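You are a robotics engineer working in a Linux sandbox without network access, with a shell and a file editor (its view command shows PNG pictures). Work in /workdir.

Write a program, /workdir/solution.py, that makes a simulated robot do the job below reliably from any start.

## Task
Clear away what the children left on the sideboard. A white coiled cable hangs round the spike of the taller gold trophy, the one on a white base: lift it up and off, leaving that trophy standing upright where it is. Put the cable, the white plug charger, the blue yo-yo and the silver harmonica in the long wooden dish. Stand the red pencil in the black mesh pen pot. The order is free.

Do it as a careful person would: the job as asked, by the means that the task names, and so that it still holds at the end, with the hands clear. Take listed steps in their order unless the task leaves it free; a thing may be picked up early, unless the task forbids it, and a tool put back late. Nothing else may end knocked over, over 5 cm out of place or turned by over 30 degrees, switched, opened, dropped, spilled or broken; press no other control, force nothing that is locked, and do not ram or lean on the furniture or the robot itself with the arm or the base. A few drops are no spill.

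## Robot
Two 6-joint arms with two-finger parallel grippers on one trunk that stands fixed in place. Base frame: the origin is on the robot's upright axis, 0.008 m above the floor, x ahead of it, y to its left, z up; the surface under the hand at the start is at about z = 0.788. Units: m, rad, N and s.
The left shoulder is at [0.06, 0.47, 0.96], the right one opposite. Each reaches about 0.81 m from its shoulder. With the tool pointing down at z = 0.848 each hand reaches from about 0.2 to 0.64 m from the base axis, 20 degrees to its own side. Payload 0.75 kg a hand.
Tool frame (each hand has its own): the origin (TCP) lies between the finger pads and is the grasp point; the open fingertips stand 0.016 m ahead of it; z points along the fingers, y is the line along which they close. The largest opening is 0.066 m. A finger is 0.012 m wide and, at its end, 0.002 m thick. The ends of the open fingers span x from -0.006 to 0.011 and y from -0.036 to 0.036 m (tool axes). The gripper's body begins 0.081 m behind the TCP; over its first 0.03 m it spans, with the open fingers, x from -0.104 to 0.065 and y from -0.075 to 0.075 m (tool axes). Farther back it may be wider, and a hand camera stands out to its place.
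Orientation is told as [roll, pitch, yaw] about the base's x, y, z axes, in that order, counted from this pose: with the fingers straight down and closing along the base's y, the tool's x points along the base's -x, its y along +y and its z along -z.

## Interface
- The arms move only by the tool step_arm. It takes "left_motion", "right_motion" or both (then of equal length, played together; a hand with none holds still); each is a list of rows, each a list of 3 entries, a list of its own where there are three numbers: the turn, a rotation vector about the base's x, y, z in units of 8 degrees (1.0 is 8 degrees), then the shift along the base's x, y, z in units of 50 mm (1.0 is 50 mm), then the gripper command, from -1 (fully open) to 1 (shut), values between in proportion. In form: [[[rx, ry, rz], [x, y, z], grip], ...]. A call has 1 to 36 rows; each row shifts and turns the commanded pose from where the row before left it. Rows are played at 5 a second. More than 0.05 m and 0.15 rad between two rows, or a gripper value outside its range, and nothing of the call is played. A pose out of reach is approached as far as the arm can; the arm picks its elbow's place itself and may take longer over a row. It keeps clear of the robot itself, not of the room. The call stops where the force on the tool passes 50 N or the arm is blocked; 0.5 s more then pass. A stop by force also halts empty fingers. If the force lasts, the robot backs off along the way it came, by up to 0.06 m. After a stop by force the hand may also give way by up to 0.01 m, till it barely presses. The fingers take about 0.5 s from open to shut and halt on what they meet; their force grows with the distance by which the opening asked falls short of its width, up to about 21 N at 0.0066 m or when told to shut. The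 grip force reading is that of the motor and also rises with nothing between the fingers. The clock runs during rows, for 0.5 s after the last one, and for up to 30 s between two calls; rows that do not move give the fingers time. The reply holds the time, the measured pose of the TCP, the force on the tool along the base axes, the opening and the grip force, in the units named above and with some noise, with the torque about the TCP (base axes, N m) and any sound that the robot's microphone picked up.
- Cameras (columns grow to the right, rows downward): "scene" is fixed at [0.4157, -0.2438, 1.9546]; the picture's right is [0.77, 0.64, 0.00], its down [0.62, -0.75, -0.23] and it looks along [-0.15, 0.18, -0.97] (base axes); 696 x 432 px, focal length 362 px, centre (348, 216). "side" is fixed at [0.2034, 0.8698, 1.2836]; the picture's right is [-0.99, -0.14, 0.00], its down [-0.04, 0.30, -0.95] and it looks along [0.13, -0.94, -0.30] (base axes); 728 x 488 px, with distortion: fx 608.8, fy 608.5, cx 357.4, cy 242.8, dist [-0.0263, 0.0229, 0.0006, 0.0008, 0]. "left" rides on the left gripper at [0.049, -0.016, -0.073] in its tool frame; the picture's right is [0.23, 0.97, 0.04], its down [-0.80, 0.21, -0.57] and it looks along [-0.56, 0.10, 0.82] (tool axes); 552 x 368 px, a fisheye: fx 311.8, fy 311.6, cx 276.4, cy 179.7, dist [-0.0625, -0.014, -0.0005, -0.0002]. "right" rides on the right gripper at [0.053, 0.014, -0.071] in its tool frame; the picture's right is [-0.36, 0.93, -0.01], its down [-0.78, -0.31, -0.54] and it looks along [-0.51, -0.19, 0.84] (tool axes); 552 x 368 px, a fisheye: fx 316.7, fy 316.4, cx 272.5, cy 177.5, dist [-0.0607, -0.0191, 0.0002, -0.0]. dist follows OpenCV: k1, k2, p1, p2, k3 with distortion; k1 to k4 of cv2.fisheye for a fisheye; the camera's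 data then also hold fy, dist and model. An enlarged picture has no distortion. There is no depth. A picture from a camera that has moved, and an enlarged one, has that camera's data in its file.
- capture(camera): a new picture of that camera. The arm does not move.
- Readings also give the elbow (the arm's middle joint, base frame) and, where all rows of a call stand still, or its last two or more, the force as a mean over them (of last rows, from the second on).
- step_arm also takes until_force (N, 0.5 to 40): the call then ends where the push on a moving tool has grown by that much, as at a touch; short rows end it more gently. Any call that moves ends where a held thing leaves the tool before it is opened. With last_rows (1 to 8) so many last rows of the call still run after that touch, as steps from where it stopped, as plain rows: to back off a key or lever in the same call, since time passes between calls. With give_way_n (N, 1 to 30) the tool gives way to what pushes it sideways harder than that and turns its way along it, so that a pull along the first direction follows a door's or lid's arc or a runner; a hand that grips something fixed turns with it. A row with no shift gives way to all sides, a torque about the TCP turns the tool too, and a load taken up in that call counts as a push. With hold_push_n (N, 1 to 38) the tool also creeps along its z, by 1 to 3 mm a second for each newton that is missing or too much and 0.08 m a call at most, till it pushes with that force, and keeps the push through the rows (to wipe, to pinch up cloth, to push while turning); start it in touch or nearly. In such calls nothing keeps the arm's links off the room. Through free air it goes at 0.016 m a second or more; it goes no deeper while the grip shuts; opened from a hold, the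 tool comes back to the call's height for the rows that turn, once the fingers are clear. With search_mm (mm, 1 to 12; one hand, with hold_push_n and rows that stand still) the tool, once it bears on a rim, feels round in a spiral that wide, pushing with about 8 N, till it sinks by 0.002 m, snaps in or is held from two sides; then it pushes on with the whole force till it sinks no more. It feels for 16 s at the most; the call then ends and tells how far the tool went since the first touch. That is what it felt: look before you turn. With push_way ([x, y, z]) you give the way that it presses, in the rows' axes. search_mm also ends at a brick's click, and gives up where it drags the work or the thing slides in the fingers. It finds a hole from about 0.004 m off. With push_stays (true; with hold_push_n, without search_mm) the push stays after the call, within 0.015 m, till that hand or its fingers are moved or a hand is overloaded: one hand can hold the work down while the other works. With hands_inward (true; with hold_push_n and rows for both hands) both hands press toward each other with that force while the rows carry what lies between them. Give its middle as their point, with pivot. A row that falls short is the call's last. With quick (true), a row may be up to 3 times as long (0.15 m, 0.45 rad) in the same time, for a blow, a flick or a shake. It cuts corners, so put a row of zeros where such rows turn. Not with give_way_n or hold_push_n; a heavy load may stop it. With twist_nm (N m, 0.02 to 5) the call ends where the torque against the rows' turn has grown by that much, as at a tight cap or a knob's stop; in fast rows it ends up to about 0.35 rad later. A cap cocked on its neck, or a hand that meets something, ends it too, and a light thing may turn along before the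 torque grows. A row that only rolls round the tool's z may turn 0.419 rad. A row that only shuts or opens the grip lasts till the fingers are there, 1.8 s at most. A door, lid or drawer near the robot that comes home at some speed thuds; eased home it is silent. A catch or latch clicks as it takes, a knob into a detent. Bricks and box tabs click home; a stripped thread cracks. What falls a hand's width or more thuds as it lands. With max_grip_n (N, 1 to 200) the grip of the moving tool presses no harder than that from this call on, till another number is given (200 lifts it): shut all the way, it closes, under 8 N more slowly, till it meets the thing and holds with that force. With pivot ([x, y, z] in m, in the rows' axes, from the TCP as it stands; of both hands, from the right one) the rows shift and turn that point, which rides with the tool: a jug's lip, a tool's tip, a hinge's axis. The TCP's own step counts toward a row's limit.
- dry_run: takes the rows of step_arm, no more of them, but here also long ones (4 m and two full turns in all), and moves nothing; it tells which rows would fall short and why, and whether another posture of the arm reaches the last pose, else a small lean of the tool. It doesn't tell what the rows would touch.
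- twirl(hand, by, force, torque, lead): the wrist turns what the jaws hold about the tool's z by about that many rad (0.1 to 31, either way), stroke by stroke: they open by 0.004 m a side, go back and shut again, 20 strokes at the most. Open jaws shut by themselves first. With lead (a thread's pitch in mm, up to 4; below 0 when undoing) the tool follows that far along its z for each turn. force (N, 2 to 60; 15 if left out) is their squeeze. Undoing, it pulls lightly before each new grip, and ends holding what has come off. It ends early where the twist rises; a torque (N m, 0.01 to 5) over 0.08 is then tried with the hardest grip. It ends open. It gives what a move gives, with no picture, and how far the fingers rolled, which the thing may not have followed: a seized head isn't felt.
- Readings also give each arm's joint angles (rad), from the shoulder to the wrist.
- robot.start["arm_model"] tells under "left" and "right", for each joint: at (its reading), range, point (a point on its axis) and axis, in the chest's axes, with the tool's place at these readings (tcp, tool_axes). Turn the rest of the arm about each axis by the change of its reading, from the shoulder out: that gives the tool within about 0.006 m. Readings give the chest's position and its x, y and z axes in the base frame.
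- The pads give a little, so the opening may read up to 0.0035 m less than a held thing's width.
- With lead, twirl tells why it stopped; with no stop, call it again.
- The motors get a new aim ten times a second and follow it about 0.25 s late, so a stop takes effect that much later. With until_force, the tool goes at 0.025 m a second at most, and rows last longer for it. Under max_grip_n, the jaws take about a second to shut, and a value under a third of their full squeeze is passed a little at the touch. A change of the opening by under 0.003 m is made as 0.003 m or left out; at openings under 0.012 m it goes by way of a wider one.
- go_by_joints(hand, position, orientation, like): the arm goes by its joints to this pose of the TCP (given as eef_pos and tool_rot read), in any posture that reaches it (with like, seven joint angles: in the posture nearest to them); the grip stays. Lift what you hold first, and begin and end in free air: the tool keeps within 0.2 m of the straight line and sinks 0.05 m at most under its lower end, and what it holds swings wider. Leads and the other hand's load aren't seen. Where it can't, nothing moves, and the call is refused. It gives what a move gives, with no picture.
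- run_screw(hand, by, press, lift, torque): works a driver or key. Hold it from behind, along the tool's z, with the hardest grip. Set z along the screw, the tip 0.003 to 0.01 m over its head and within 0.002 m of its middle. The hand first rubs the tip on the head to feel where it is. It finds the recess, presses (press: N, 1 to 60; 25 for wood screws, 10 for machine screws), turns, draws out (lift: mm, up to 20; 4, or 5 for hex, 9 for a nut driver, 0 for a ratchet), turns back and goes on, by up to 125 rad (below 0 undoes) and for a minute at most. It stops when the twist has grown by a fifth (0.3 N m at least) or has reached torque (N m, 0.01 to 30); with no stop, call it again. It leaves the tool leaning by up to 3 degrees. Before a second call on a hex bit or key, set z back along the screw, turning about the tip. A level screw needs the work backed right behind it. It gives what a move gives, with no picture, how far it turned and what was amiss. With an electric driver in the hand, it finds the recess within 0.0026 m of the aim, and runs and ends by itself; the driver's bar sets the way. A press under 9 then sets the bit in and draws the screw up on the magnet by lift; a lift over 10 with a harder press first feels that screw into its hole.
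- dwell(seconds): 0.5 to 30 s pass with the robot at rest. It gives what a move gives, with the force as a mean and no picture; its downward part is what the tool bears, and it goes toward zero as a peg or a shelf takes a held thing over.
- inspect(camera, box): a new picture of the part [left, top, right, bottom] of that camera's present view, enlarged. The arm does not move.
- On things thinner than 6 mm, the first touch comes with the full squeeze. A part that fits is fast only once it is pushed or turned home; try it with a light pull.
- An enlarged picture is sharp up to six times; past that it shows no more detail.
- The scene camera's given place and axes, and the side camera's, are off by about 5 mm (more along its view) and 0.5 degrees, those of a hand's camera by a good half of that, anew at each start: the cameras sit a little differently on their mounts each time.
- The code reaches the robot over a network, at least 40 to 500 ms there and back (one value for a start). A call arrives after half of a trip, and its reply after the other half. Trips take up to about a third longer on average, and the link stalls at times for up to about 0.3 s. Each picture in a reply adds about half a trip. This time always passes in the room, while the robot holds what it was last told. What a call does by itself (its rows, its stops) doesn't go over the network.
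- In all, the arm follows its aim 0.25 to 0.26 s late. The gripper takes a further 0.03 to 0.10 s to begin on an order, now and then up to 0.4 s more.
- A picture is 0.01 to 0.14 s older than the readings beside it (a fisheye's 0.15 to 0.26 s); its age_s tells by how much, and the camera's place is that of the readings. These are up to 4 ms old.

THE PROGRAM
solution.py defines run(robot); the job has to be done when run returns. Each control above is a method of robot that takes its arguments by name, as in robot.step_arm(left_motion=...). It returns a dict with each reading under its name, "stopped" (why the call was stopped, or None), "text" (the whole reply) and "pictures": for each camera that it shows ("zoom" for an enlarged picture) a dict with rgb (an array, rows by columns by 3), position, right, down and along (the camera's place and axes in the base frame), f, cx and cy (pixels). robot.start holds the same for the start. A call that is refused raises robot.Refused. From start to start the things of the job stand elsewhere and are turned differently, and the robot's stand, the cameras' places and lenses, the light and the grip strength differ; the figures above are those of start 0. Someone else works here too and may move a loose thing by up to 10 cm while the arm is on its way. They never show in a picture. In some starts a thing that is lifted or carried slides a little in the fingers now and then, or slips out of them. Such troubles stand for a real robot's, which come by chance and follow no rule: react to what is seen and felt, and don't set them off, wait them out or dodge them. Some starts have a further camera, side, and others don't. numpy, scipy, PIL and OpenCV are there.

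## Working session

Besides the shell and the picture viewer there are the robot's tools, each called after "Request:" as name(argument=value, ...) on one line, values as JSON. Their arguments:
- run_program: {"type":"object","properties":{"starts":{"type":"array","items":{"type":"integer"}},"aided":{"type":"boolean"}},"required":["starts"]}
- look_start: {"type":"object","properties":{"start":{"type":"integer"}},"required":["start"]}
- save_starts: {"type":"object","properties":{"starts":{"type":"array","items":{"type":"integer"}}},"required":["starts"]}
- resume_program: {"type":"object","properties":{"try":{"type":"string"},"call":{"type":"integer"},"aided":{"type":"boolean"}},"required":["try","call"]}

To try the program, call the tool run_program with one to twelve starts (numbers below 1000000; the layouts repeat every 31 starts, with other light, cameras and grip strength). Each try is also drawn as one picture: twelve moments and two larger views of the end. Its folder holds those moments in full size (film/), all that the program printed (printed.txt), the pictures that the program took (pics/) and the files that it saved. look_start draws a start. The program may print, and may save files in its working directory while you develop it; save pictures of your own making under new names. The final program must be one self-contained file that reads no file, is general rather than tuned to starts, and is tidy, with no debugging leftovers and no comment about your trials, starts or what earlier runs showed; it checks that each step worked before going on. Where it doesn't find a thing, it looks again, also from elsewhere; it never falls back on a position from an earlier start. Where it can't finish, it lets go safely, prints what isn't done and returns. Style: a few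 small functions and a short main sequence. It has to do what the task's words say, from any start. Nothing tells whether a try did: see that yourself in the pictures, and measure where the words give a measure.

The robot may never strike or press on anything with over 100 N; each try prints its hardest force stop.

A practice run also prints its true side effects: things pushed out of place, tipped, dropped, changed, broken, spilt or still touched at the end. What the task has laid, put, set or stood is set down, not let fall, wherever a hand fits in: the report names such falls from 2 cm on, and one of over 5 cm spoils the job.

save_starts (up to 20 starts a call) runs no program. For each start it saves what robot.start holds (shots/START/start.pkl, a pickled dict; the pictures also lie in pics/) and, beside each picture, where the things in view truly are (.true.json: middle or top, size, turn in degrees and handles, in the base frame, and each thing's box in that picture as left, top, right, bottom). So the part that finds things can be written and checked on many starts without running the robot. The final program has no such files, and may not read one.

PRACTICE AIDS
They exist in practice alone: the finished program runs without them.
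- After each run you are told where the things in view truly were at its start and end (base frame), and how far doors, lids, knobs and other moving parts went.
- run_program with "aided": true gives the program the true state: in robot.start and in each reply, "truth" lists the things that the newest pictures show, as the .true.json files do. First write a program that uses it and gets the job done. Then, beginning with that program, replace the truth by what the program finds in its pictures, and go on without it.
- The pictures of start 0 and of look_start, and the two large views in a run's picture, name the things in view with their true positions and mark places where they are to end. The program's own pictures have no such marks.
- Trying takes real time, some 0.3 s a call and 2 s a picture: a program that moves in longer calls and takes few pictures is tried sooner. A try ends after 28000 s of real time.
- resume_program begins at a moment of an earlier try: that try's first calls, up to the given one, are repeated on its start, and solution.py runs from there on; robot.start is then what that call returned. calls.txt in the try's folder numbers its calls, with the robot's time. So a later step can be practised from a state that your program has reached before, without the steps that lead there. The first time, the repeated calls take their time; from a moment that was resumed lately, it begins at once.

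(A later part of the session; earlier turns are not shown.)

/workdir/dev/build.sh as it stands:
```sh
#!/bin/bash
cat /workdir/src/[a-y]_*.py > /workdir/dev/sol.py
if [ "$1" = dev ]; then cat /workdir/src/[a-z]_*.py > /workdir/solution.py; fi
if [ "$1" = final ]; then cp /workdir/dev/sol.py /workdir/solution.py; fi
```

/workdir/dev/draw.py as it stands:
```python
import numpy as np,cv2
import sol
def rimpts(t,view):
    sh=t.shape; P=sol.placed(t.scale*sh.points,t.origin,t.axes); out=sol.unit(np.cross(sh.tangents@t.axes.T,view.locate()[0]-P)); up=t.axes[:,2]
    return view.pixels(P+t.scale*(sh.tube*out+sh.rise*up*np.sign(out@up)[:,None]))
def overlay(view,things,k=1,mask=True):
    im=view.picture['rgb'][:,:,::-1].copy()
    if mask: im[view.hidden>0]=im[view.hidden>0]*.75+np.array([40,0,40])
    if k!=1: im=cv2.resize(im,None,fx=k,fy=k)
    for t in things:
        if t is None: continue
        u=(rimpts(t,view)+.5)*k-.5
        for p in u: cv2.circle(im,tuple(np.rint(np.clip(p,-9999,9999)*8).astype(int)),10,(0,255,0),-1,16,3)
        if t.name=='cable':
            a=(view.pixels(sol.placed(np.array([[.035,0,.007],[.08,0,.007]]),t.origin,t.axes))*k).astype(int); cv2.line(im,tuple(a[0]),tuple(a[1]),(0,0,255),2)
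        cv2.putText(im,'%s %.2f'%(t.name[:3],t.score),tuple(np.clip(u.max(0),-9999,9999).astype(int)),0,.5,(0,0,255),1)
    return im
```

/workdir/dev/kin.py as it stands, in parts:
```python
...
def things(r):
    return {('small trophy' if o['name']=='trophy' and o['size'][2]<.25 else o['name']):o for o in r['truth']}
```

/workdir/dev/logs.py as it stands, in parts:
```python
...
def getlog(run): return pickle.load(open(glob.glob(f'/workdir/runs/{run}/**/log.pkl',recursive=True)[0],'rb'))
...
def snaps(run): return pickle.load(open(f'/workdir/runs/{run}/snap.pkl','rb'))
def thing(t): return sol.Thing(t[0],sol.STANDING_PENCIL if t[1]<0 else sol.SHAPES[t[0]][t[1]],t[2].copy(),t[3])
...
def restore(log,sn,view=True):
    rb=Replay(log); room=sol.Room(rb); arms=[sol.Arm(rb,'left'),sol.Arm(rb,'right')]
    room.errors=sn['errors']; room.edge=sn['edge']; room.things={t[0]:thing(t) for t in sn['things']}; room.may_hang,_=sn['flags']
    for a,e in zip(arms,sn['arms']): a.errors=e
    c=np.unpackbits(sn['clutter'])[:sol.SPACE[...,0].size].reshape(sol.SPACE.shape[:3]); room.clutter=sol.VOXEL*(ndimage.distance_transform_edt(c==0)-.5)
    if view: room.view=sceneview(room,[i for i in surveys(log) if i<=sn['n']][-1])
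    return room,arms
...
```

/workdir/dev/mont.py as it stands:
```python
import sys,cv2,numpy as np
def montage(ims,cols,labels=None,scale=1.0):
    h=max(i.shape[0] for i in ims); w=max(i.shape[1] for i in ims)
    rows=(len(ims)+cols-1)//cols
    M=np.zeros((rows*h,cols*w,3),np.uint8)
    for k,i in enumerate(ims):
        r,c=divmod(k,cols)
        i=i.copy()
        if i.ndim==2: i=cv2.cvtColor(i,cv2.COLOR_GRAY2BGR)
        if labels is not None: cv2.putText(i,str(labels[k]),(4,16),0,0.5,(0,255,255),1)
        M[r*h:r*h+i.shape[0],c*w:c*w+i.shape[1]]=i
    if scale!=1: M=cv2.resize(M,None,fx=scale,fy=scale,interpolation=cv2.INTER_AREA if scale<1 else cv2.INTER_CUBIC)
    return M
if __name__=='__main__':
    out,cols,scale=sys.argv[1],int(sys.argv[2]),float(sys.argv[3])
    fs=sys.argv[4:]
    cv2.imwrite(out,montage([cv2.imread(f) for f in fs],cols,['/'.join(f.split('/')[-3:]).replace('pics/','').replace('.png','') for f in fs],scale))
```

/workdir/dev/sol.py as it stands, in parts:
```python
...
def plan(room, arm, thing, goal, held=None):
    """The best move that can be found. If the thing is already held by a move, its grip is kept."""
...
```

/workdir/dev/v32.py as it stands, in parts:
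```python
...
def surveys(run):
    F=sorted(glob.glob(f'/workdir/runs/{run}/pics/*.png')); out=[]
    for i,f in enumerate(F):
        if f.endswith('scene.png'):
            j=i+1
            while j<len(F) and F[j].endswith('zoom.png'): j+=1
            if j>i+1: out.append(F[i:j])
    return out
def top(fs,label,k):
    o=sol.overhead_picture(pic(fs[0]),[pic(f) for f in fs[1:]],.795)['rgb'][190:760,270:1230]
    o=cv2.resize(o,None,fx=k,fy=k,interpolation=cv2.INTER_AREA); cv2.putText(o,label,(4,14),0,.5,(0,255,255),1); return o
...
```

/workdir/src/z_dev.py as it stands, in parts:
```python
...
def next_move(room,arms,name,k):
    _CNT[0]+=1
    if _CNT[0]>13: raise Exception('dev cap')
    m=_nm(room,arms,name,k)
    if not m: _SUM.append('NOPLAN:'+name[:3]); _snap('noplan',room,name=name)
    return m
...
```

View /workdir/view/m1.png

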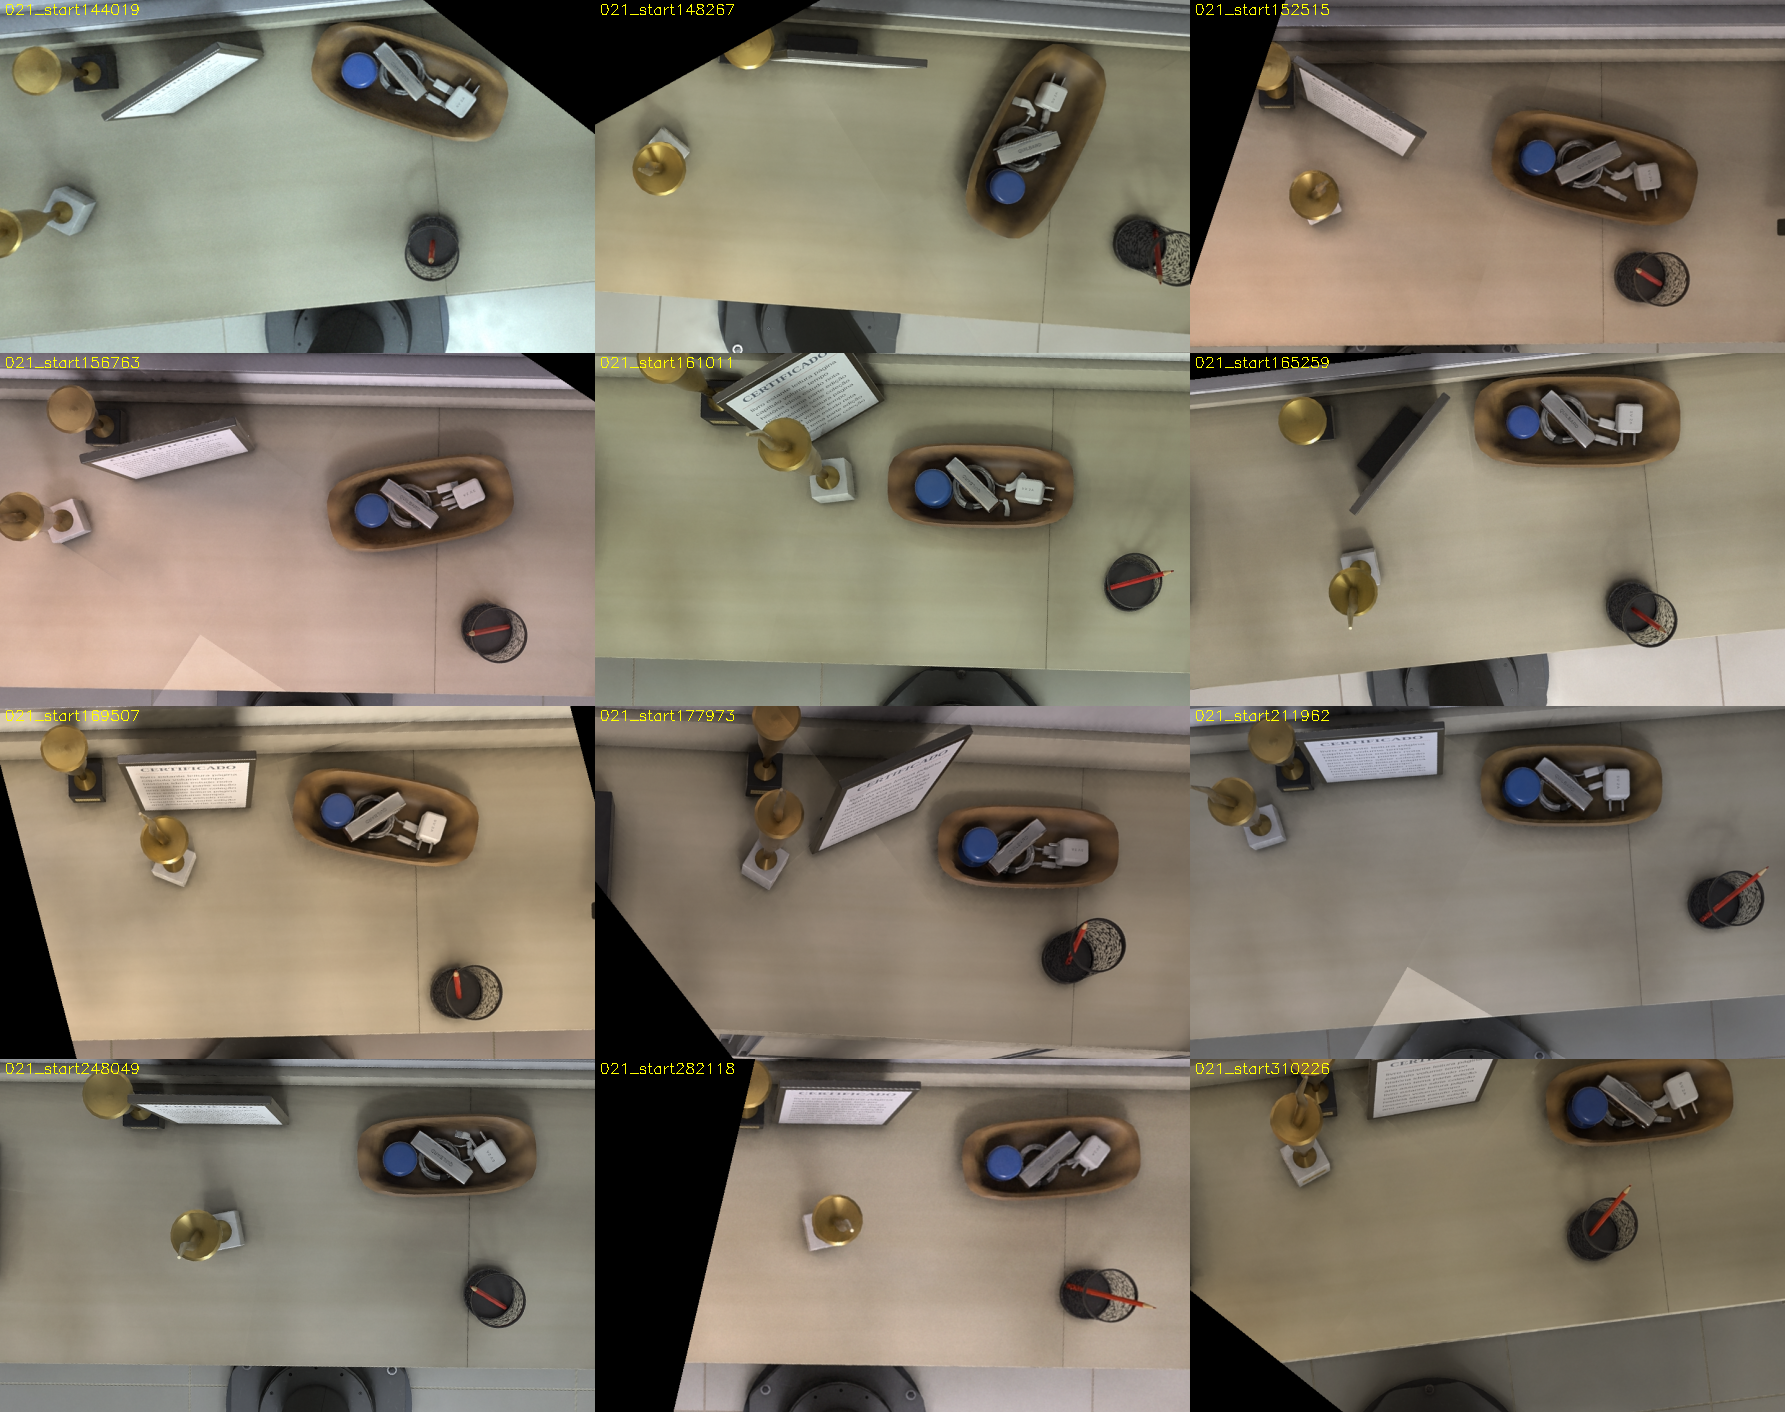

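```bash
cd /workdir/dev; python3 - <<'E'
import sys,glob,os,cv2,numpy as np
sys.argv=['x','all','021_start144019']
exec(open('v32.py').read().split("if sys.argv[1]")[0])
ims=[]
for r,k in(('021_start144019',5),('021_start152515',5),('021_start282118',3)):
    S=surveys(r); ims.append(np.vstack([top(S[j],r[9:]+(' before' if j==k else ' after'),.42) for j in(k,k+1)]))
cv2.imwrite('../view/m1.png',np.hstack(ims))
for r in('021_start177973','018_start43402'):
    C=[l.split() for l in open(f'/workdir/runs/{r}/calls.txt')]; T=[float(c[1]) for c in C]
    print(r,[(C[i][0],C[i-1][3],round(T[i]-T[i-1])) for i in range(55,105) if T[i]-T[i-1]>7])
E
```

```text
021_start177973 [('57', 'inspect', 8), ('67', 'capture', 19), ('73', 'inspect', 9), ('76', 'capture', 8), ('82', 'capture', 13), ('84', 'step_arm', 7), ('105', 'step_arm', 8)]
018_start43402 [('60', 'capture', 8), ('63', 'capture', 19), ('69', 'inspect', 9), ('73', 'capture', 8), ('80', 'capture', 14), ('96', 'step_arm', 8)]
```

View /workdir/view/m1.png

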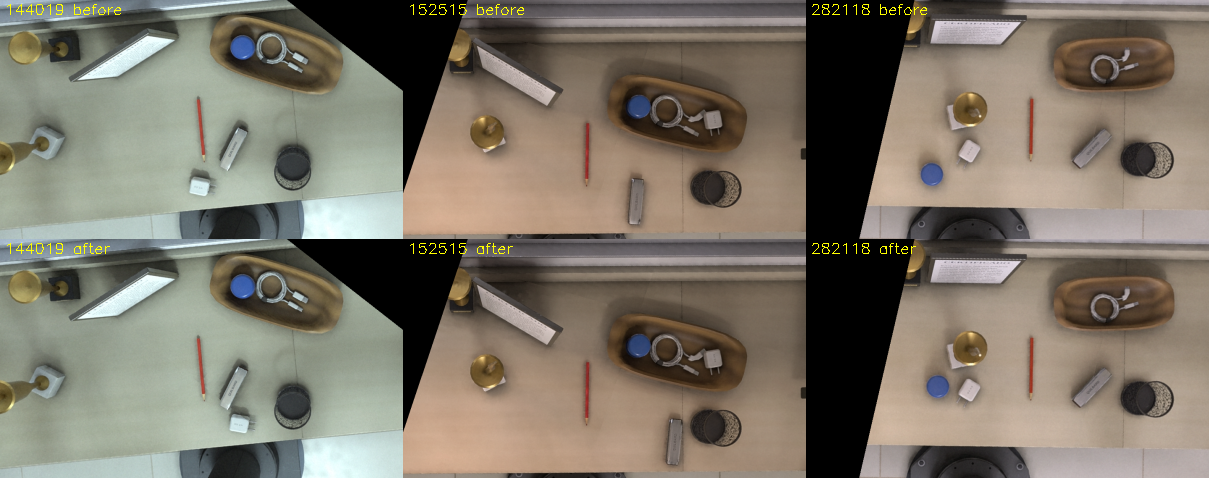

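```bash
cd /workdir; sed -i 's/_CNT\[0\]>13/_CNT[0]>2/' src/z_dev.py; dev/build.sh dev; sed -i 's/_CNT\[0\]>2/_CNT[0]>13/' src/z_dev.py
```

```text
(no output)
```

Request:
run_program(starts=[177973], aided=true)

```text
start 177973: the program ran to its end; ended at 285 s after 132 calls; force stops 0; side effects: none; picture: runs/022_start177973/film.png
truly, at the start (base frame, m): coiled cable middle [0.496, 0.222, 1.004], turned 145.0 degrees; carved wooden dish middle [0.527, -0.199, 0.809], turned -91.0 degrees; plug charger middle [0.38, -0.008, 0.798], turned -102.0 degrees; yo-yo middle [0.295, 0.016, 0.805], turned -114.0 degrees; harmonica middle [0.376, -0.154, 0.796], turned -32.0 degrees; coloured pencil middle [0.414, -0.074, 0.789], turned -92.0 degrees; pen pot middle [0.359, -0.282, 0.835], turned -3.0 degrees; trophy middle [0.505, 0.219, 0.948], turned 143.0 degrees; disc player power button middle [0.386, 0.486, 0.816], slid to -0.0 (shut 0.0, open 0.003); disc player play button middle [0.387, 0.521, 0.816], slid to -0.0 (shut 0.0, open 0.003); disc player eject button middle [0.391, 0.608, 0.816], slid to -0.0 (shut 0.0, open 0.003); disc player middle [0.504, 0.631, 0.814], turned -92.0 degrees
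truly, at the end (base frame, m): coiled cable middle [0.534, -0.201, 0.801], turned -75.0 degrees; carved wooden dish middle [0.527, -0.199, 0.809], turned -91.0 degrees; plug charger middle [0.38, -0.008, 0.798], turned -102.0 degrees; yo-yo middle [0.295, 0.016, 0.805], turned -114.0 degrees; harmonica middle [0.376, -0.154, 0.796], turned -32.0 degrees; coloured pencil middle [0.414, -0.074, 0.789], turned -92.0 degrees; pen pot middle [0.359, -0.282, 0.835], turned -3.0 degrees; trophy middle [0.509, 0.218, 0.949], turned 142.0 degrees
truly, parts that move: disc player power button slides from 0 (shut) to 3 (open) mm: -0 at the start, -0 to -0 on the way, -0 at the end; disc player play button slides from 0 (shut) to 3 (open) mm: -0 at the start, -0 to -0 on the way, -0 at the end; disc player eject button slides from 0 (shut) to 3 (open) mm: -0 at the start, -0 to -0 on the way, -0 at the end; sliding window catch slides from 0 (shut) to 20 (open) mm: 20 at the start, 20 to 20 on the way, 20 at the end; louvred window shutter slides from 0 (shut) to 560 (open) mm: 0 at the start, 0 to 0 on the way, 0 at the end; sideboard second sliding door slides from 0 (shut) to 580 (open) mm: 0 at the start, 0 to 0 on the way, 0 at the end
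Traceback (most recent call last):
  File "solution.py", line 1496, in run
    try: _run(rb)
         ~~~~^^^^
  File "solution.py", line 1400, in run
    clear_away(room, arms)
    ~~~~~~~~~~^^^^^^^^^^^^
  File "solution.py", line 1388, in clear_away
    move = next_move(room, arms, name, setbacks[name])
  File "solution.py", line 1489, in next_move
    if _CNT[0]>2: raise Exception('dev cap')
                  ^^^^^^^^^^^^^^^^^^^^^^^^^^
Exception: dev cap

l:cab>tab r:cab>dis
```

```bash
cd /workdir; dev/build.sh final; cmp solution.py dev/final_v3.py && echo restored; grep -E "SURVEY|study|MISSED|plan|MOVE" runs/022_start177973/notes.txt | cut -c1-150 | head -14
```

```text
restored
[9 11.4] SURVEY  |dish 0.78 -10 2 |pen  0.74 -7 3 |cabl 0.99 5 -13 |trop 0.45 -7 -4 |yo-y 0.93 -6 -1 |penc 0.90 -5 -0 |harm 0.80 -7 2 |char 0.90 -6 2
[56 108.8] SURVEY  |dish 0.79 -2 -1 |pen  0.73 -0 -2 |cabl 0.98 10 -12 |trop 0.46 -3 -2 |yo-y 0.93 -3 -3 |penc 0.90 0 -2 |harm 0.78 -1 -1 |char 0.90 -
[67 159.8] study_trophy True cpu 2.5
[67 159.8] plan left cable table 15.4 cpu 7.6
[67 159.8] plan right cable table 3300.9 cpu 0.6
[67 159.8] MOVE left cable table 15.4 [0.77, 0.02, -1.05, -0.3, -0.05, -0.06, 0.02, -0.06, -0.0, 0.0, -0.49, 0.28, -0.32, 0.15, -0.1, 0.14]
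[99 220.9] SURVEY  |dish 0.79 -2 -1 |pen  0.73 0 -3 |cabl 0.84 -22 -7 |trop 0.50 -4 -4 |yo-y 0.93 -3 -3 |penc 0.90 -0 -2 |harm 0.78 -1 -1 |char 0.90 -
[99 220.9] plan left cable dish 21.3 cpu 8.3
[99 220.9] plan right cable dish 1.5 cpu 3.0
[99 220.9] MOVE right cable dish 1.5 [-1.71, -0.02, -0.3, 0.0, 0.0, 0.05, 0.05, 0.12, 0.0, -0.01, 0.12, 0.01, -0.21, 0.03, -0.03, -1.42]
[132 284.8] SURVEY  |dish 0.79 -2 -1 |pen  0.73 -0 -2 |cabl* 0.97 -7 17 |trop 0.50 -4 -4 |yo-y 0.93 -3 -3 |penc 0.90 -0 -2 |harm 0.78 -1 -1 |char 0.89
```

```bash
cd /workdir/dev; cat > t60.py <<'E'
from logs import *
run=sys.argv[1]; log=getlog(run); sn=[s for s in snaps(run) if s['tag']=='move'][0]; room,arms=restore(log,sn,False); c=thing(sn['move'][1])
print(run,'same fit',[round(sol.plan(room,arms[0],c,'table').cost) for _ in range(10)],end=' ')
out=[]
for _ in range(12):
    d=sol.replace(c,pose=c.pose+np.random.normal(size=7)*[.0015,.0015,.0015,.04,.04,.1,0]); room.things['cable']=d; out.append(round(sol.plan(room,arms[0],d,'table').cost))
print('jittered fit',out)
E
(python3 t60.py 022_start177973 > o1.txt & python3 t60.py 020_start122778 > o2.txt; wait); cat o1.txt o2.txt
```

```text
022_start177973 same fit [17, 17, 15, 16, 15, 17, 15, 16, 17, 15] jittered fit [23, 16, 17, 16, 18, 14, 16, 12, 21, 25, 13, 21]
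020_start122778 same fit [23, 21, 21, 21, 21, 21, 21, 21, 21, 21] jittered fit [24, 22, 18, 13, 12, 23, 14, 14, 18, 19, 21, 21]
```

Request:
run_program(starts=[173725,182222,186470,190719,194967,199218,203466,207714,216210,220460,403031,434084])

```text
start 173725: the program ran to its end; ended at 514 s after 286 calls; force stops 0; side effects: none; picture: runs/023_start173725/film.png
truly, at the start (base frame, m): coiled cable middle [0.397, 0.427, 0.99], turned -156.0 degrees; carved wooden dish middle [0.588, -0.131, 0.811], turned -115.0 degrees; plug charger middle [0.388, 0.242, 0.8], turned 102.0 degrees; yo-yo middle [0.463, 0.227, 0.804], turned -126.0 degrees; harmonica middle [0.289, -0.003, 0.797], turned -114.0 degrees; coloured pencil middle [0.443, 0.069, 0.791], turned -86.0 degrees; pen pot middle [0.344, -0.24, 0.836], turned 29.0 degrees; trophy middle [0.434, 0.444, 0.945], turned -154.0 degrees; television middle [0.484, -0.782, 1.04], turned -86.0 degrees
truly, at the end (base frame, m): coiled cable middle [0.588, -0.131, 0.803], turned -111.0 degrees; carved wooden dish middle [0.589, -0.126, 0.811], turned -115.0 degrees; plug charger middle [0.561, -0.196, 0.809], turned 68.0 degrees; yo-yo middle [0.608, -0.052, 0.813], turned 98.0 degrees; harmonica middle [0.597, -0.116, 0.821], turned -148.0 degrees; coloured pencil middle [0.342, -0.244, 0.866], turned 168.0 degrees; pen pot middle [0.344, -0.24, 0.836], turned 29.0 degrees; trophy middle [0.435, 0.441, 0.945], turned -159.0 degrees
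truly, parts that move: disc player power button slides from 0 (shut) to 3 (open) mm: -0 at the start, -0 to -0 on the way, -0 at the end; disc player play button slides from 0 (shut) to 3 (open) mm: -0 at the start, -0 to -0 on the way, -0 at the end; disc player eject button slides from 0 (shut) to 3 (open) mm: -0 at the start, -0 to -0 on the way, -0 at the end; sliding window catch slides from 0 (shut) to 20 (open) mm: 20 at the start, 20 to 20 on the way, 20 at the end; sideboard second sliding door slides from 0 (shut) to 580 (open) mm: 0 at the start, 0 to 0 on the way, 0 at the end

start 182222: the program ran to its end; ended at 542 s after 249 calls; force stops 0; side effects: none; picture: runs/023_start182222/film.png
truly, at the start (base frame, m): coiled cable middle [0.561, 0.337, 1.025]; carved wooden dish middle [0.558, -0.243, 0.822], turned -63.0 degrees; plug charger middle [0.521, 0.012, 0.809], turned 18.0 degrees; yo-yo middle [0.368, 0.13, 0.817], turned 135.0 degrees; harmonica middle [0.302, -0.163, 0.808], turned -8.0 degrees; coloured pencil middle [0.436, -0.039, 0.801], turned -96.0 degrees; pen pot middle [0.299, -0.261, 0.847], turned -177.0 degrees; trophy middle [0.551, 0.338, 0.968], turned -4.0 degrees; disc player eject button middle [0.454, 0.643, 0.828], slid to -0.0 (shut 0.0, open 0.003); disc player play button middle [0.445, 0.556, 0.828], slid to -0.0 (shut 0.0, open 0.003); disc player power button middle [0.442, 0.521, 0.828], slid to -0.0 (shut 0.0, open 0.003); disc tray middle [0.538, 0.733, 0.822], slid to 0.0 (shut 0.0, open 0.148); disc player middle [0.569, 0.659, 0.826], turned -96.0 degrees
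truly, at the end (base frame, m): coiled cable middle [0.546, -0.249, 0.813]; carved wooden dish middle [0.555, -0.249, 0.822], turned -63.0 degrees; plug charger middle [0.594, -0.325, 0.818], turned 12.0 degrees; yo-yo middle [0.514, -0.178, 0.826], turned -10.0 degrees; harmonica middle [0.542, -0.232, 0.831], turned 54.0 degrees; coloured pencil middle [0.31, -0.239, 0.874], turned 173.0 degrees; pen pot middle [0.299, -0.261, 0.847], turned -177.0 degrees; trophy middle [0.551, 0.338, 0.968], turned -4.0 degrees
truly, parts that move: disc player eject button slides from 0 (shut) to 3 (open) mm: -0 at the start, -0 to -0 on the way, -0 at the end; disc player play button slides from 0 (shut) to 3 (open) mm: -0 at the start, -0 to -0 on the way, -0 at the end; disc player power button slides from 0 (shut) to 3 (open) mm: -0 at the start, -0 to -0 on the way, -0 at the end; disc tray slides from 0 (shut) to 148 (open) mm: 0 at the start, 0 to 0 on the way, 0 at the end; louvred window shutter slides from 0 (shut) to 560 (open) mm: 0 at the start, 0 to 0 on the way, 0 at the end; sideboard second sliding door slides from 0 (shut) to 580 (open) mm: 0 at the start, 0 to 0 on the way, 0 at the end

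start 186470: the program ran to its end; ended at 473 s after 230 calls; force stops 0; side effects: none; picture: runs/023_start186470/film.png
truly, at the start (base frame, m): coiled cable middle [0.457, 0.389, 1.01], turned -3.0 degrees; carved wooden dish middle [0.64, -0.181, 0.815], turned -104.0 degrees; plug charger middle [0.378, 0.136, 0.803], turned 20.0 degrees; yo-yo middle [0.359, 0.065, 0.81], turned -95.0 degrees; harmonica middle [0.41, -0.04, 0.802], turned 51.0 degrees; coloured pencil middle [0.496, 0.079, 0.794], turned -91.0 degrees; pen pot middle [0.418, -0.183, 0.84], turned -8.0 degrees; trophy middle [0.437, 0.391, 0.954], turned -4.0 degrees; television middle [0.471, -0.773, 1.043], turned -91.0 degrees; disc player power button middle [0.45, 0.637, 0.821], slid to -0.0 (shut 0.0, open 0.003); disc player play button middle [0.451, 0.672, 0.821], slid to -0.0 (shut 0.0, open 0.003)
truly, at the end (base frame, m): coiled cable middle [0.643, -0.188, 0.807], turned -118.0 degrees; carved wooden dish middle [0.64, -0.183, 0.815], turned -104.0 degrees; plug charger middle [0.623, -0.265, 0.812], turned -8.0 degrees; yo-yo middle [0.658, -0.106, 0.819], turned -117.0 degrees; harmonica middle [0.652, -0.17, 0.825], turned 41.0 degrees; coloured pencil middle [0.428, -0.185, 0.858], turned 31.0 degrees; pen pot middle [0.418, -0.183, 0.84], turned -8.0 degrees; trophy middle [0.436, 0.4, 0.954], turned -3.0 degrees
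truly, parts that move: disc player power button slides from 0 (shut) to 3 (open) mm: -0 at the start, -0 to -0 on the way, -0 at the end; disc player play button slides from 0 (shut) to 3 (open) mm: -0 at the start, -0 to -0 on the way, -0 at the end; disc player eject button slides from 0 (shut) to 3 (open) mm: -0 at the start, -0 to -0 on the way, -0 at the end; sliding window catch slides from 0 (shut) to 20 (open) mm: 20 at the start, 20 to 20 on the way, 20 at the end; sideboard second sliding door slides from 0 (shut) to 580 (open) mm: 0 at the start, 0 to 0 on the way, 0 at the end

start 190719: the program ran to its end; ended at 595 s after 272 calls; force stops 0; side effects: none; picture: runs/023_start190719/film.png
truly, at the start (base frame, m): coiled cable middle [0.551, 0.321, 1.02]; carved wooden dish middle [0.498, -0.182, 0.814], turned 97.0 degrees; plug charger middle [0.508, 0.185, 0.802], turned -69.0 degrees; yo-yo middle [0.373, 0.236, 0.809], turned 150.0 degrees; harmonica middle [0.342, -0.127, 0.801], turned 31.0 degrees; coloured pencil middle [0.444, 0.038, 0.794], turned -90.0 degrees; pen pot middle [0.345, -0.225, 0.839], turned -62.0 degrees; trophy middle [0.561, 0.317, 0.962], turned 157.0 degrees; disc player play button middle [0.388, 0.631, 0.82], slid to -0.0 (shut 0.0, open 0.003); disc player eject button middle [0.387, 0.718, 0.82], slid to -0.0 (shut 0.0, open 0.003); disc player power button middle [0.388, 0.596, 0.82], slid to -0.0 (shut 0.0, open 0.003); disc player middle [0.499, 0.747, 0.818], turned -90.0 degrees; disc tray middle [0.461, 0.816, 0.815], slid to 0.0 (shut 0.0, open 0.148)
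truly, at the end (base frame, m): coiled cable middle [0.496, -0.18, 0.805]; carved wooden dish middle [0.498, -0.182, 0.814], turned 98.0 degrees; plug charger middle [0.509, -0.252, 0.811], turned 96.0 degrees; yo-yo middle [0.487, -0.1, 0.819], turned 150.0 degrees; harmonica middle [0.499, -0.164, 0.824], turned -120.0 degrees; coloured pencil middle [0.345, -0.215, 0.858], turned 163.0 degrees; pen pot middle [0.345, -0.225, 0.839], turned -62.0 degrees; trophy middle [0.563, 0.317, 0.963], turned 157.0 degrees
truly, parts that move: disc player play button slides from 0 (shut) to 3 (open) mm: -0 at the start, -0 to -0 on the way, -0 at the end; disc player eject button slides from 0 (shut) to 3 (open) mm: -0 at the start, -0 to -0 on the way, -0 at the end; disc player power button slides from 0 (shut) to 3 (open) mm: -0 at the start, -0 to -0 on the way, -0 at the end; disc tray slides from 0 (shut) to 148 (open) mm: 0 at the start, 0 to 0 on the way, 0 at the end; sliding window catch slides from 0 (shut) to 20 (open) mm: 20 at the start, 20 to 20 on the way, 20 at the end; louvred window shutter slides from 0 (shut) to 560 (open) mm: 0 at the start, 0 to 0 on the way, 0 at the end

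start 194967: the program ran to its end; ended at 621 s after 295 calls; force stops 0; side effects: none; picture: runs/023_start194967/film.png
truly, at the start (base frame, m): coiled cable middle [0.402, 0.16, 1.033]; carved wooden dish middle [0.55, -0.109, 0.824], turned -91.0 degrees; plug charger middle [0.499, 0.083, 0.811], turned -33.0 degrees; yo-yo middle [0.287, 0.092, 0.817], turned 138.0 degrees; harmonica middle [0.323, -0.146, 0.811], turned 112.0 degrees; coloured pencil middle [0.424, -0.012, 0.803], turned -90.0 degrees; pen pot middle [0.306, -0.299, 0.849], turned 13.0 degrees; trophy middle [0.391, 0.161, 0.975], turned -6.0 degrees; disc player eject button middle [0.374, 0.668, 0.83], slid to -0.0 (shut 0.0, open 0.003); disc player play button middle [0.374, 0.581, 0.83], slid to -0.0 (shut 0.0, open 0.003); disc player power button middle [0.374, 0.546, 0.83], slid to -0.0 (shut 0.0, open 0.003); disc player middle [0.486, 0.695, 0.828], turned -90.0 degrees; disc tray middle [0.449, 0.765, 0.824], slid to 0.0 (shut 0.0, open 0.148)
truly, at the end (base frame, m): coiled cable middle [0.545, -0.114, 0.815]; carved wooden dish middle [0.549, -0.117, 0.824], turned -91.0 degrees; plug charger middle [0.547, -0.199, 0.822], turned -91.0 degrees; yo-yo middle [0.554, -0.037, 0.826], turned 47.0 degrees; harmonica middle [0.546, -0.096, 0.834], turned -142.0 degrees; coloured pencil middle [0.31, -0.289, 0.868], turned 173.0 degrees; pen pot middle [0.307, -0.299, 0.849], turned 13.0 degrees; trophy middle [0.391, 0.161, 0.975], turned -6.0 degrees
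truly, parts that move: disc player eject button slides from 0 (shut) to 3 (open) mm: -0 at the start, -0 to -0 on the way, -0 at the end; disc player play button slides from 0 (shut) to 3 (open) mm: -0 at the start, -0 to -0 on the way, -0 at the end; disc player power button slides from 0 (shut) to 3 (open) mm: -0 at the start, -0 to -0 on the way, -0 at the end; disc tray slides from 0 (shut) to 148 (open) mm: 0 at the start, 0 to 0 on the way, 0 at the end; sliding window catch slides from 0 (shut) to 20 (open) mm: 20 at the start, 20 to 20 on the way, 20 at the end

start 199218: the program ran to its end; ended at 454 s after 248 calls; force stops 0; side effects: none; picture: runs/023_start199218/film.png
truly, at the start (base frame, m): coiled cable middle [0.435, 0.187, 1.015]; carved wooden dish middle [0.497, -0.168, 0.82], turned -107.0 degrees; plug charger middle [0.36, -0.004, 0.809], turned 159.0 degrees; yo-yo middle [0.262, 0.182, 0.815], turned -1.0 degrees; harmonica middle [0.306, -0.153, 0.806], turned 57.0 degrees; coloured pencil middle [0.404, -0.056, 0.8], turned -90.0 degrees; pen pot middle [0.283, -0.356, 0.845], turned -160.0 degrees; trophy middle [0.444, 0.186, 0.96], turned 157.0 degrees; framed certificate middle [0.631, 0.106, 0.921], turned -90.0 degrees
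truly, at the end (base frame, m): coiled cable middle [0.497, -0.164, 0.811]; carved wooden dish middle [0.497, -0.168, 0.82], turned -107.0 degrees; plug charger middle [0.47, -0.244, 0.818], turned 171.0 degrees; yo-yo middle [0.519, -0.09, 0.824], turned -50.0 degrees; harmonica middle [0.501, -0.147, 0.829], turned 121.0 degrees; coloured pencil middle [0.288, -0.378, 0.871], turned 6.0 degrees; pen pot middle [0.283, -0.356, 0.845], turned -160.0 degrees; trophy middle [0.444, 0.186, 0.96], turned 157.0 degrees; disc player power button middle [0.353, 0.502, 0.826], slid to -0.0 (shut 0.0, open 0.003)
truly, parts that move: disc player power button slides from 0 (shut) to 3 (open) mm: -0 at the start, -0 to -0 on the way, -0 at the end; disc player play button slides from 0 (shut) to 3 (open) mm: -0 at the start, -0 to -0 on the way, -0 at the end

start 203466: the program ran to its end; ended at 889 s after 410 calls; force stops 0; side effects: yoyo on the floor; picture: runs/023_start203466/film.png
truly, at the start (base frame, m): coiled cable middle [0.428, 0.18, 1.014]; carved wooden dish middle [0.607, -0.288, 0.821], turned -112.0 degrees; plug charger middle [0.578, -0.009, 0.81], turned -168.0 degrees; yo-yo middle [0.334, 0.187, 0.815], turned -16.0 degrees; harmonica middle [0.348, -0.123, 0.807], turned 30.0 degrees; coloured pencil middle [0.452, -0.064, 0.8], turned -94.0 degrees; pen pot middle [0.337, -0.374, 0.846], turned 114.0 degrees; trophy middle [0.425, 0.189, 0.96], turned -78.0 degrees; disc player eject button middle [0.452, 0.618, 0.827], slid to -0.0 (shut 0.0, open 0.003); disc player play button middle [0.445, 0.531, 0.827], slid to -0.0 (shut 0.0, open 0.003); disc player power button middle [0.442, 0.496, 0.827], slid to -0.0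 (shut 0.0, open 0.003); disc tray middle [0.533, 0.71, 0.821], slid to 0.0 (shut 0.0, open 0.148); disc player middle [0.565, 0.637, 0.825], turned -94.0 degrees
truly, at the end (base frame, m): coiled cable middle [0.619, -0.288, 0.812]; carved wooden dish middle [0.608, -0.289, 0.821], turned -113.0 degrees; plug charger middle [0.573, -0.359, 0.819], turned 145.0 degrees; yo-yo middle [-0.08, 0.405, 0.028], turned 125.0 degrees; harmonica middle [0.626, -0.273, 0.83], turned -141.0 degrees; coloured pencil middle [0.342, -0.365, 0.865], turned 159.0 degrees; pen pot middle [0.337, -0.374, 0.846], turned 114.0 degrees; trophy middle [0.424, 0.188, 0.96], turned -78.0 degrees
truly, parts that move: disc player eject button slides from 0 (shut) to 3 (open) mm: -0 at the start, -0 to -0 on the way, -0 at the end; disc player play button slides from 0 (shut) to 3 (open) mm: -0 at the start, -0 to -0 on the way, -0 at the end; disc player power button slides from 0 (shut) to 3 (open) mm: -0 at the start, -0 to -0 on the way, -0 at the end; disc tray slides from 0 (shut) to 148 (open) mm: 0 at the start, 0 to 0 on the way, 0 at the end; sliding window catch slides from 0 (shut) to 20 (open) mm: 20 at the start, 20 to 20 on the way, 20 at the end; sideboard second sliding door slides from 0 (shut) to 580 (open) mm: 0 at the start, 0 to 0 on the way, 0 at the end
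Not done: the yo-yo is not in the dish.

start 207714: the program ran to its end; ended at 698 s after 293 calls; force stops 0; side effects: none; picture: runs/023_start207714/film.png
truly, at the start (base frame, m): coiled cable middle [0.595, 0.381, 1.004], turned 148.0 degrees; carved wooden dish middle [0.661, -0.223, 0.829], turned 96.0 degrees; plug charger middle [0.533, 0.058, 0.816], turned 80.0 degrees; yo-yo middle [0.425, 0.217, 0.82], turned 0.0 degrees; harmonica middle [0.531, -0.234, 0.814], turned 98.0 degrees; coloured pencil middle [0.514, -0.037, 0.807], turned -95.0 degrees; pen pot middle [0.441, -0.4, 0.853], turned 18.0 degrees; trophy middle [0.631, 0.36, 0.962], turned 152.0 degrees; disc player power button middle [0.506, 0.524, 0.834], slid to -0.0 (shut 0.0, open 0.003); disc player play button middle [0.509, 0.559, 0.834], slid to -0.0 (shut 0.0, open 0.003); disc player eject button middle [0.516, 0.645, 0.834], slid to -0.0 (shut 0.0, open 0.003)
truly, at the end (base frame, m): coiled cable middle [0.647, -0.169, 0.821], turned -93.0 degrees; carved wooden dish middle [0.66, -0.223, 0.829], turned 97.0 degrees; plug charger middle [0.676, -0.312, 0.825], turned 3.0 degrees; yo-yo middle [0.65, -0.146, 0.841], turned -163.0 degrees; harmonica middle [0.614, -0.213, 0.835], turned 99.0 degrees; coloured pencil middle [0.45, -0.406, 0.871], turned 32.0 degrees; pen pot middle [0.441, -0.4, 0.853], turned 18.0 degrees; trophy middle [0.632, 0.366, 0.962], turned 159.0 degrees
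truly, parts that move: disc player power button slides from 0 (shut) to 3 (open) mm: -0 at the start, -0 to -0 on the way, -0 at the end; disc player play button slides from 0 (shut) to 3 (open) mm: -0 at the start, -0 to -0 on the way, -0 at the end; disc player eject button slides from 0 (shut) to 3 (open) mm: -0 at the start, -0 to -0 on the way, -0 at the end; disc tray slides from 0 (shut) to 148 (open) mm: 0 at the start, 0 to 0 on the way, 0 at the end; sliding window catch slides from 0 (shut) to 20 (open) mm: 20 at the start, 20 to 20 on the way, 20 at the end; sideboard second sliding door slides from 0 (shut) to 580 (open) mm: 0 at the start, 0 to 0 on the way, 0 at the end

start 216210: the program ran to its end; ended at 477 s after 257 calls; force stops 0; side effects: none; picture: runs/023_start216210/film.png
truly, at the start (base frame, m): coiled cable middle [0.44, 0.202, 1.014], turned -76.0 degrees; carved wooden dish middle [0.597, -0.226, 0.823], turned -74.0 degrees; plug charger middle [0.372, 0.035, 0.814], turned 169.0 degrees; yo-yo middle [0.353, 0.137, 0.82], turned 113.0 degrees; harmonica middle [0.334, -0.064, 0.811], turned 114.0 degrees; coloured pencil middle [0.477, -0.012, 0.804], turned -85.0 degrees; pen pot middle [0.402, -0.214, 0.85], turned -49.0 degrees; trophy middle [0.435, 0.241, 0.964], turned -79.0 degrees; disc player power button middle [0.379, 0.54, 0.831], slid to -0.0 (shut 0.0, open 0.003); disc player play button middle [0.377, 0.575, 0.831], slid to -0.0 (shut 0.0, open 0.003); disc player eject button middle [0.37, 0.662, 0.831], slid to -0.0 (shut 0.0, open 0.003); disc player middle [0.479, 0.699, 0.829], turned -85.0 degrees
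truly, at the end (base frame, m): coiled cable middle [0.601, -0.234, 0.816], turned -91.0 degrees; carved wooden dish middle [0.596, -0.227, 0.823], turned -73.0 degrees; plug charger middle [0.62, -0.293, 0.828], turned 106.0 degrees; yo-yo middle [0.574, -0.159, 0.828], turned 107.0 degrees; harmonica middle [0.6, -0.217, 0.833], turned 73.0 degrees; coloured pencil middle [0.401, -0.203, 0.869], turned 179.0 degrees; pen pot middle [0.402, -0.214, 0.85], turned -49.0 degrees; trophy middle [0.435, 0.241, 0.964], turned -80.0 degrees
truly, parts that move: disc player power button slides from 0 (shut) to 3 (open) mm: -0 at the start, -0 to -0 on the way, -0 at the end; disc player play button slides from 0 (shut) to 3 (open) mm: -0 at the start, -0 to -0 on the way, -0 at the end; disc player eject button slides from 0 (shut) to 3 (open) mm: -0 at the start, -0 to -0 on the way, -0 at the end; sliding window catch slides from 0 (shut) to 20 (open) mm: 20 at the start, 20 to 20 on the way, 20 at the end

start 220460: the program ran to its end; ended at 528 s after 250 calls; force stops 0; side effects: plug charger was let fall 2 cm into its place; picture: runs/023_start220460/film.png
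truly, at the start (base frame, m): coiled cable middle [0.392, 0.276, 1.018], turned -138.0 degrees; carved wooden dish middle [0.587, -0.016, 0.826], turned -69.0 degrees; plug charger middle [0.433, 0.127, 0.816], turned -110.0 degrees; yo-yo middle [0.34, 0.177, 0.823], turned -115.0 degrees; harmonica middle [0.379, -0.035, 0.814], turned -169.0 degrees; coloured pencil middle [0.449, 0.071, 0.807], turned -85.0 degrees; pen pot middle [0.394, -0.248, 0.853], turned -39.0 degrees; trophy middle [0.409, 0.29, 0.963], turned -139.0 degrees; disc player power button middle [0.352, 0.623, 0.834], slid to -0.0 (shut 0.0, open 0.003); disc player play button middle [0.349, 0.658, 0.834], slid to -0.0 (shut 0.0, open 0.003); television middle [0.502, -0.779, 1.056], turned -85.0 degrees; framed certificate middle [0.606, 0.291, 0.929], turned -76.0 degrees; disc player eject button middle [0.342, 0.745, 0.834], slid to -0.0 (shut 0.0, open 0.003); trophy middle [0.647, 0.386, 0.899], turned -85.0 degrees
truly, at the end (base frame, m): coiled cable middle [0.595, -0.015, 0.819], turned -65.0 degrees; carved wooden dish middle [0.587, -0.014, 0.826], turned -70.0 degrees; plug charger middle [0.606, -0.086, 0.824], turned -163.0 degrees; yo-yo middle [0.561, 0.056, 0.831], turned -132.0 degrees; harmonica middle [0.585, -0.007, 0.835], turned -113.0 degrees; coloured pencil middle [0.402, -0.248, 0.883], turned 66.0 degrees; pen pot middle [0.394, -0.248, 0.853], turned -39.0 degrees; trophy middle [0.409, 0.289, 0.963], turned -139.0 degrees
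truly, parts that move: disc player power button slides from 0 (shut) to 3 (open) mm: -0 at the start, -0 to -0 on the way, -0 at the end; disc player play button slides from 0 (shut) to 3 (open) mm: -0 at the start, -0 to -0 on the way, -0 at the end; disc player eject button slides from 0 (shut) to 3 (open) mm: -0 at the start, -0 to -0 on the way, -0 at the end; sliding window catch slides from 0 (shut) to 20 (open) mm: 20 at the start, 20 to 20 on the way, 20 at the end; sideboard second sliding door slides from 0 (shut) to 580 (open) mm: 0 at the start, 0 to 0 on the way, 0 at the end

start 403031: the program ran to its end; ended at 561 s after 245 calls; force stops 0; side effects: none; picture: runs/023_start403031/film.png
truly, at the start (base frame, m): coiled cable middle [0.43, 0.278, 1.018]; carved wooden dish middle [0.492, -0.257, 0.81], turned -109.0 degrees; plug charger middle [0.412, 0.14, 0.799], turned -130.0 degrees; yo-yo middle [0.282, 0.027, 0.805], turned 94.0 degrees; harmonica middle [0.335, -0.134, 0.798], turned -171.0 degrees; coloured pencil middle [0.435, -0.036, 0.791], turned -90.0 degrees; pen pot middle [0.338, -0.326, 0.836], turned 122.0 degrees; trophy middle [0.428, 0.289, 0.961], turned -85.0 degrees; framed certificate middle [0.675, 0.117, 0.912], turned -92.0 degrees
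truly, at the end (base frame, m): coiled cable middle [0.488, -0.261, 0.801]; carved wooden dish middle [0.49, -0.26, 0.81], turned -109.0 degrees; plug charger middle [0.47, -0.334, 0.807], turned -13.0 degrees; yo-yo middle [0.514, -0.194, 0.813], turned 127.0 degrees; harmonica middle [0.494, -0.248, 0.82], turned 118.0 degrees; coloured pencil middle [0.331, -0.301, 0.865], turned 16.0 degrees; pen pot middle [0.338, -0.326, 0.836], turned 122.0 degrees; trophy middle [0.428, 0.291, 0.961], turned -85.0 degrees
truly, parts that move: disc player power button slides from 0 (shut) to 3 (open) mm: -0 at the start, -0 to -0 on the way, -0 at the end; disc player play button slides from 0 (shut) to 3 (open) mm: -0 at the start, -0 to -0 on the way, -0 at the end; disc player eject button slides from 0 (shut) to 3 (open) mm: -0 at the start, -0 to -0 on the way, -0 at the end

start 434084: the program ran to its end; ended at 613 s after 268 calls; force stops 0; side effects: none; picture: runs/023_start434084/film.png
truly, at the start (base frame, m): coiled cable middle [0.496, 0.17, 1.017]; carved wooden dish middle [0.569, -0.095, 0.822], turned -79.0 degrees; plug charger middle [0.399, 0.243, 0.81], turned -175.0 degrees; yo-yo middle [0.369, 0.076, 0.815], turned -18.0 degrees; harmonica middle [0.357, -0.119, 0.809], turned 136.0 degrees; coloured pencil middle [0.433, -0.004, 0.802], turned -88.0 degrees; pen pot middle [0.362, -0.256, 0.847], turned 132.0 degrees; trophy middle [0.505, 0.163, 0.962], turned 140.0 degrees; disc player eject button middle [0.36, 0.674, 0.828], slid to -0.0 (shut 0.0, open 0.003); disc player play button middle [0.363, 0.587, 0.828], slid to -0.0 (shut 0.0, open 0.003); disc player power button middle [0.364, 0.552, 0.828],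 slid to -0.0 (shut 0.0, open 0.003); disc tray middle [0.431, 0.775, 0.823], slid to 0.0 (shut 0.0, open 0.148); disc player middle [0.471, 0.706, 0.826], turned -88.0 degrees; framed certificate middle [0.622, 0.14, 0.931], turned -65.0 degrees
truly, at the end (base frame, m): coiled cable middle [0.575, -0.066, 0.813]; carved wooden dish middle [0.568, -0.095, 0.822], turned -79.0 degrees; plug charger middle [0.581, -0.175, 0.819], turned -132.0 degrees; yo-yo middle [0.552, -0.015, 0.828], turned -94.0 degrees; harmonica middle [0.567, -0.08, 0.832], turned -118.0 degrees; coloured pencil middle [0.362, -0.245, 0.866], turned 139.0 degrees; pen pot middle [0.362, -0.256, 0.847], turned 132.0 degrees; trophy middle [0.505, 0.163, 0.962], turned 140.0 degrees
truly, parts that move: disc player eject button slides from 0 (shut) to 3 (open) mm: -0 at the start, -0 to -0 on the way, -0 at the end; disc player play button slides from 0 (shut) to 3 (open) mm: -0 at the start, -0 to -0 on the way, -0 at the end; disc player power button slides from 0 (shut) to 3 (open) mm: -0 at the start, -0 to -0 on the way, -0 at the end; disc tray slides from 0 (shut) to 148 (open) mm: 0 at the start, 0 to 0 on the way, 0 at the end; sliding window catch slides from 0 (shut) to 20 (open) mm: 20 at the start, 20 to 20 on the way, 20 at the end; sideboard second sliding door slides from 0 (shut) to 580 (open) mm: 0 at the start, 0 to 0 on the way, 0 at the end
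```

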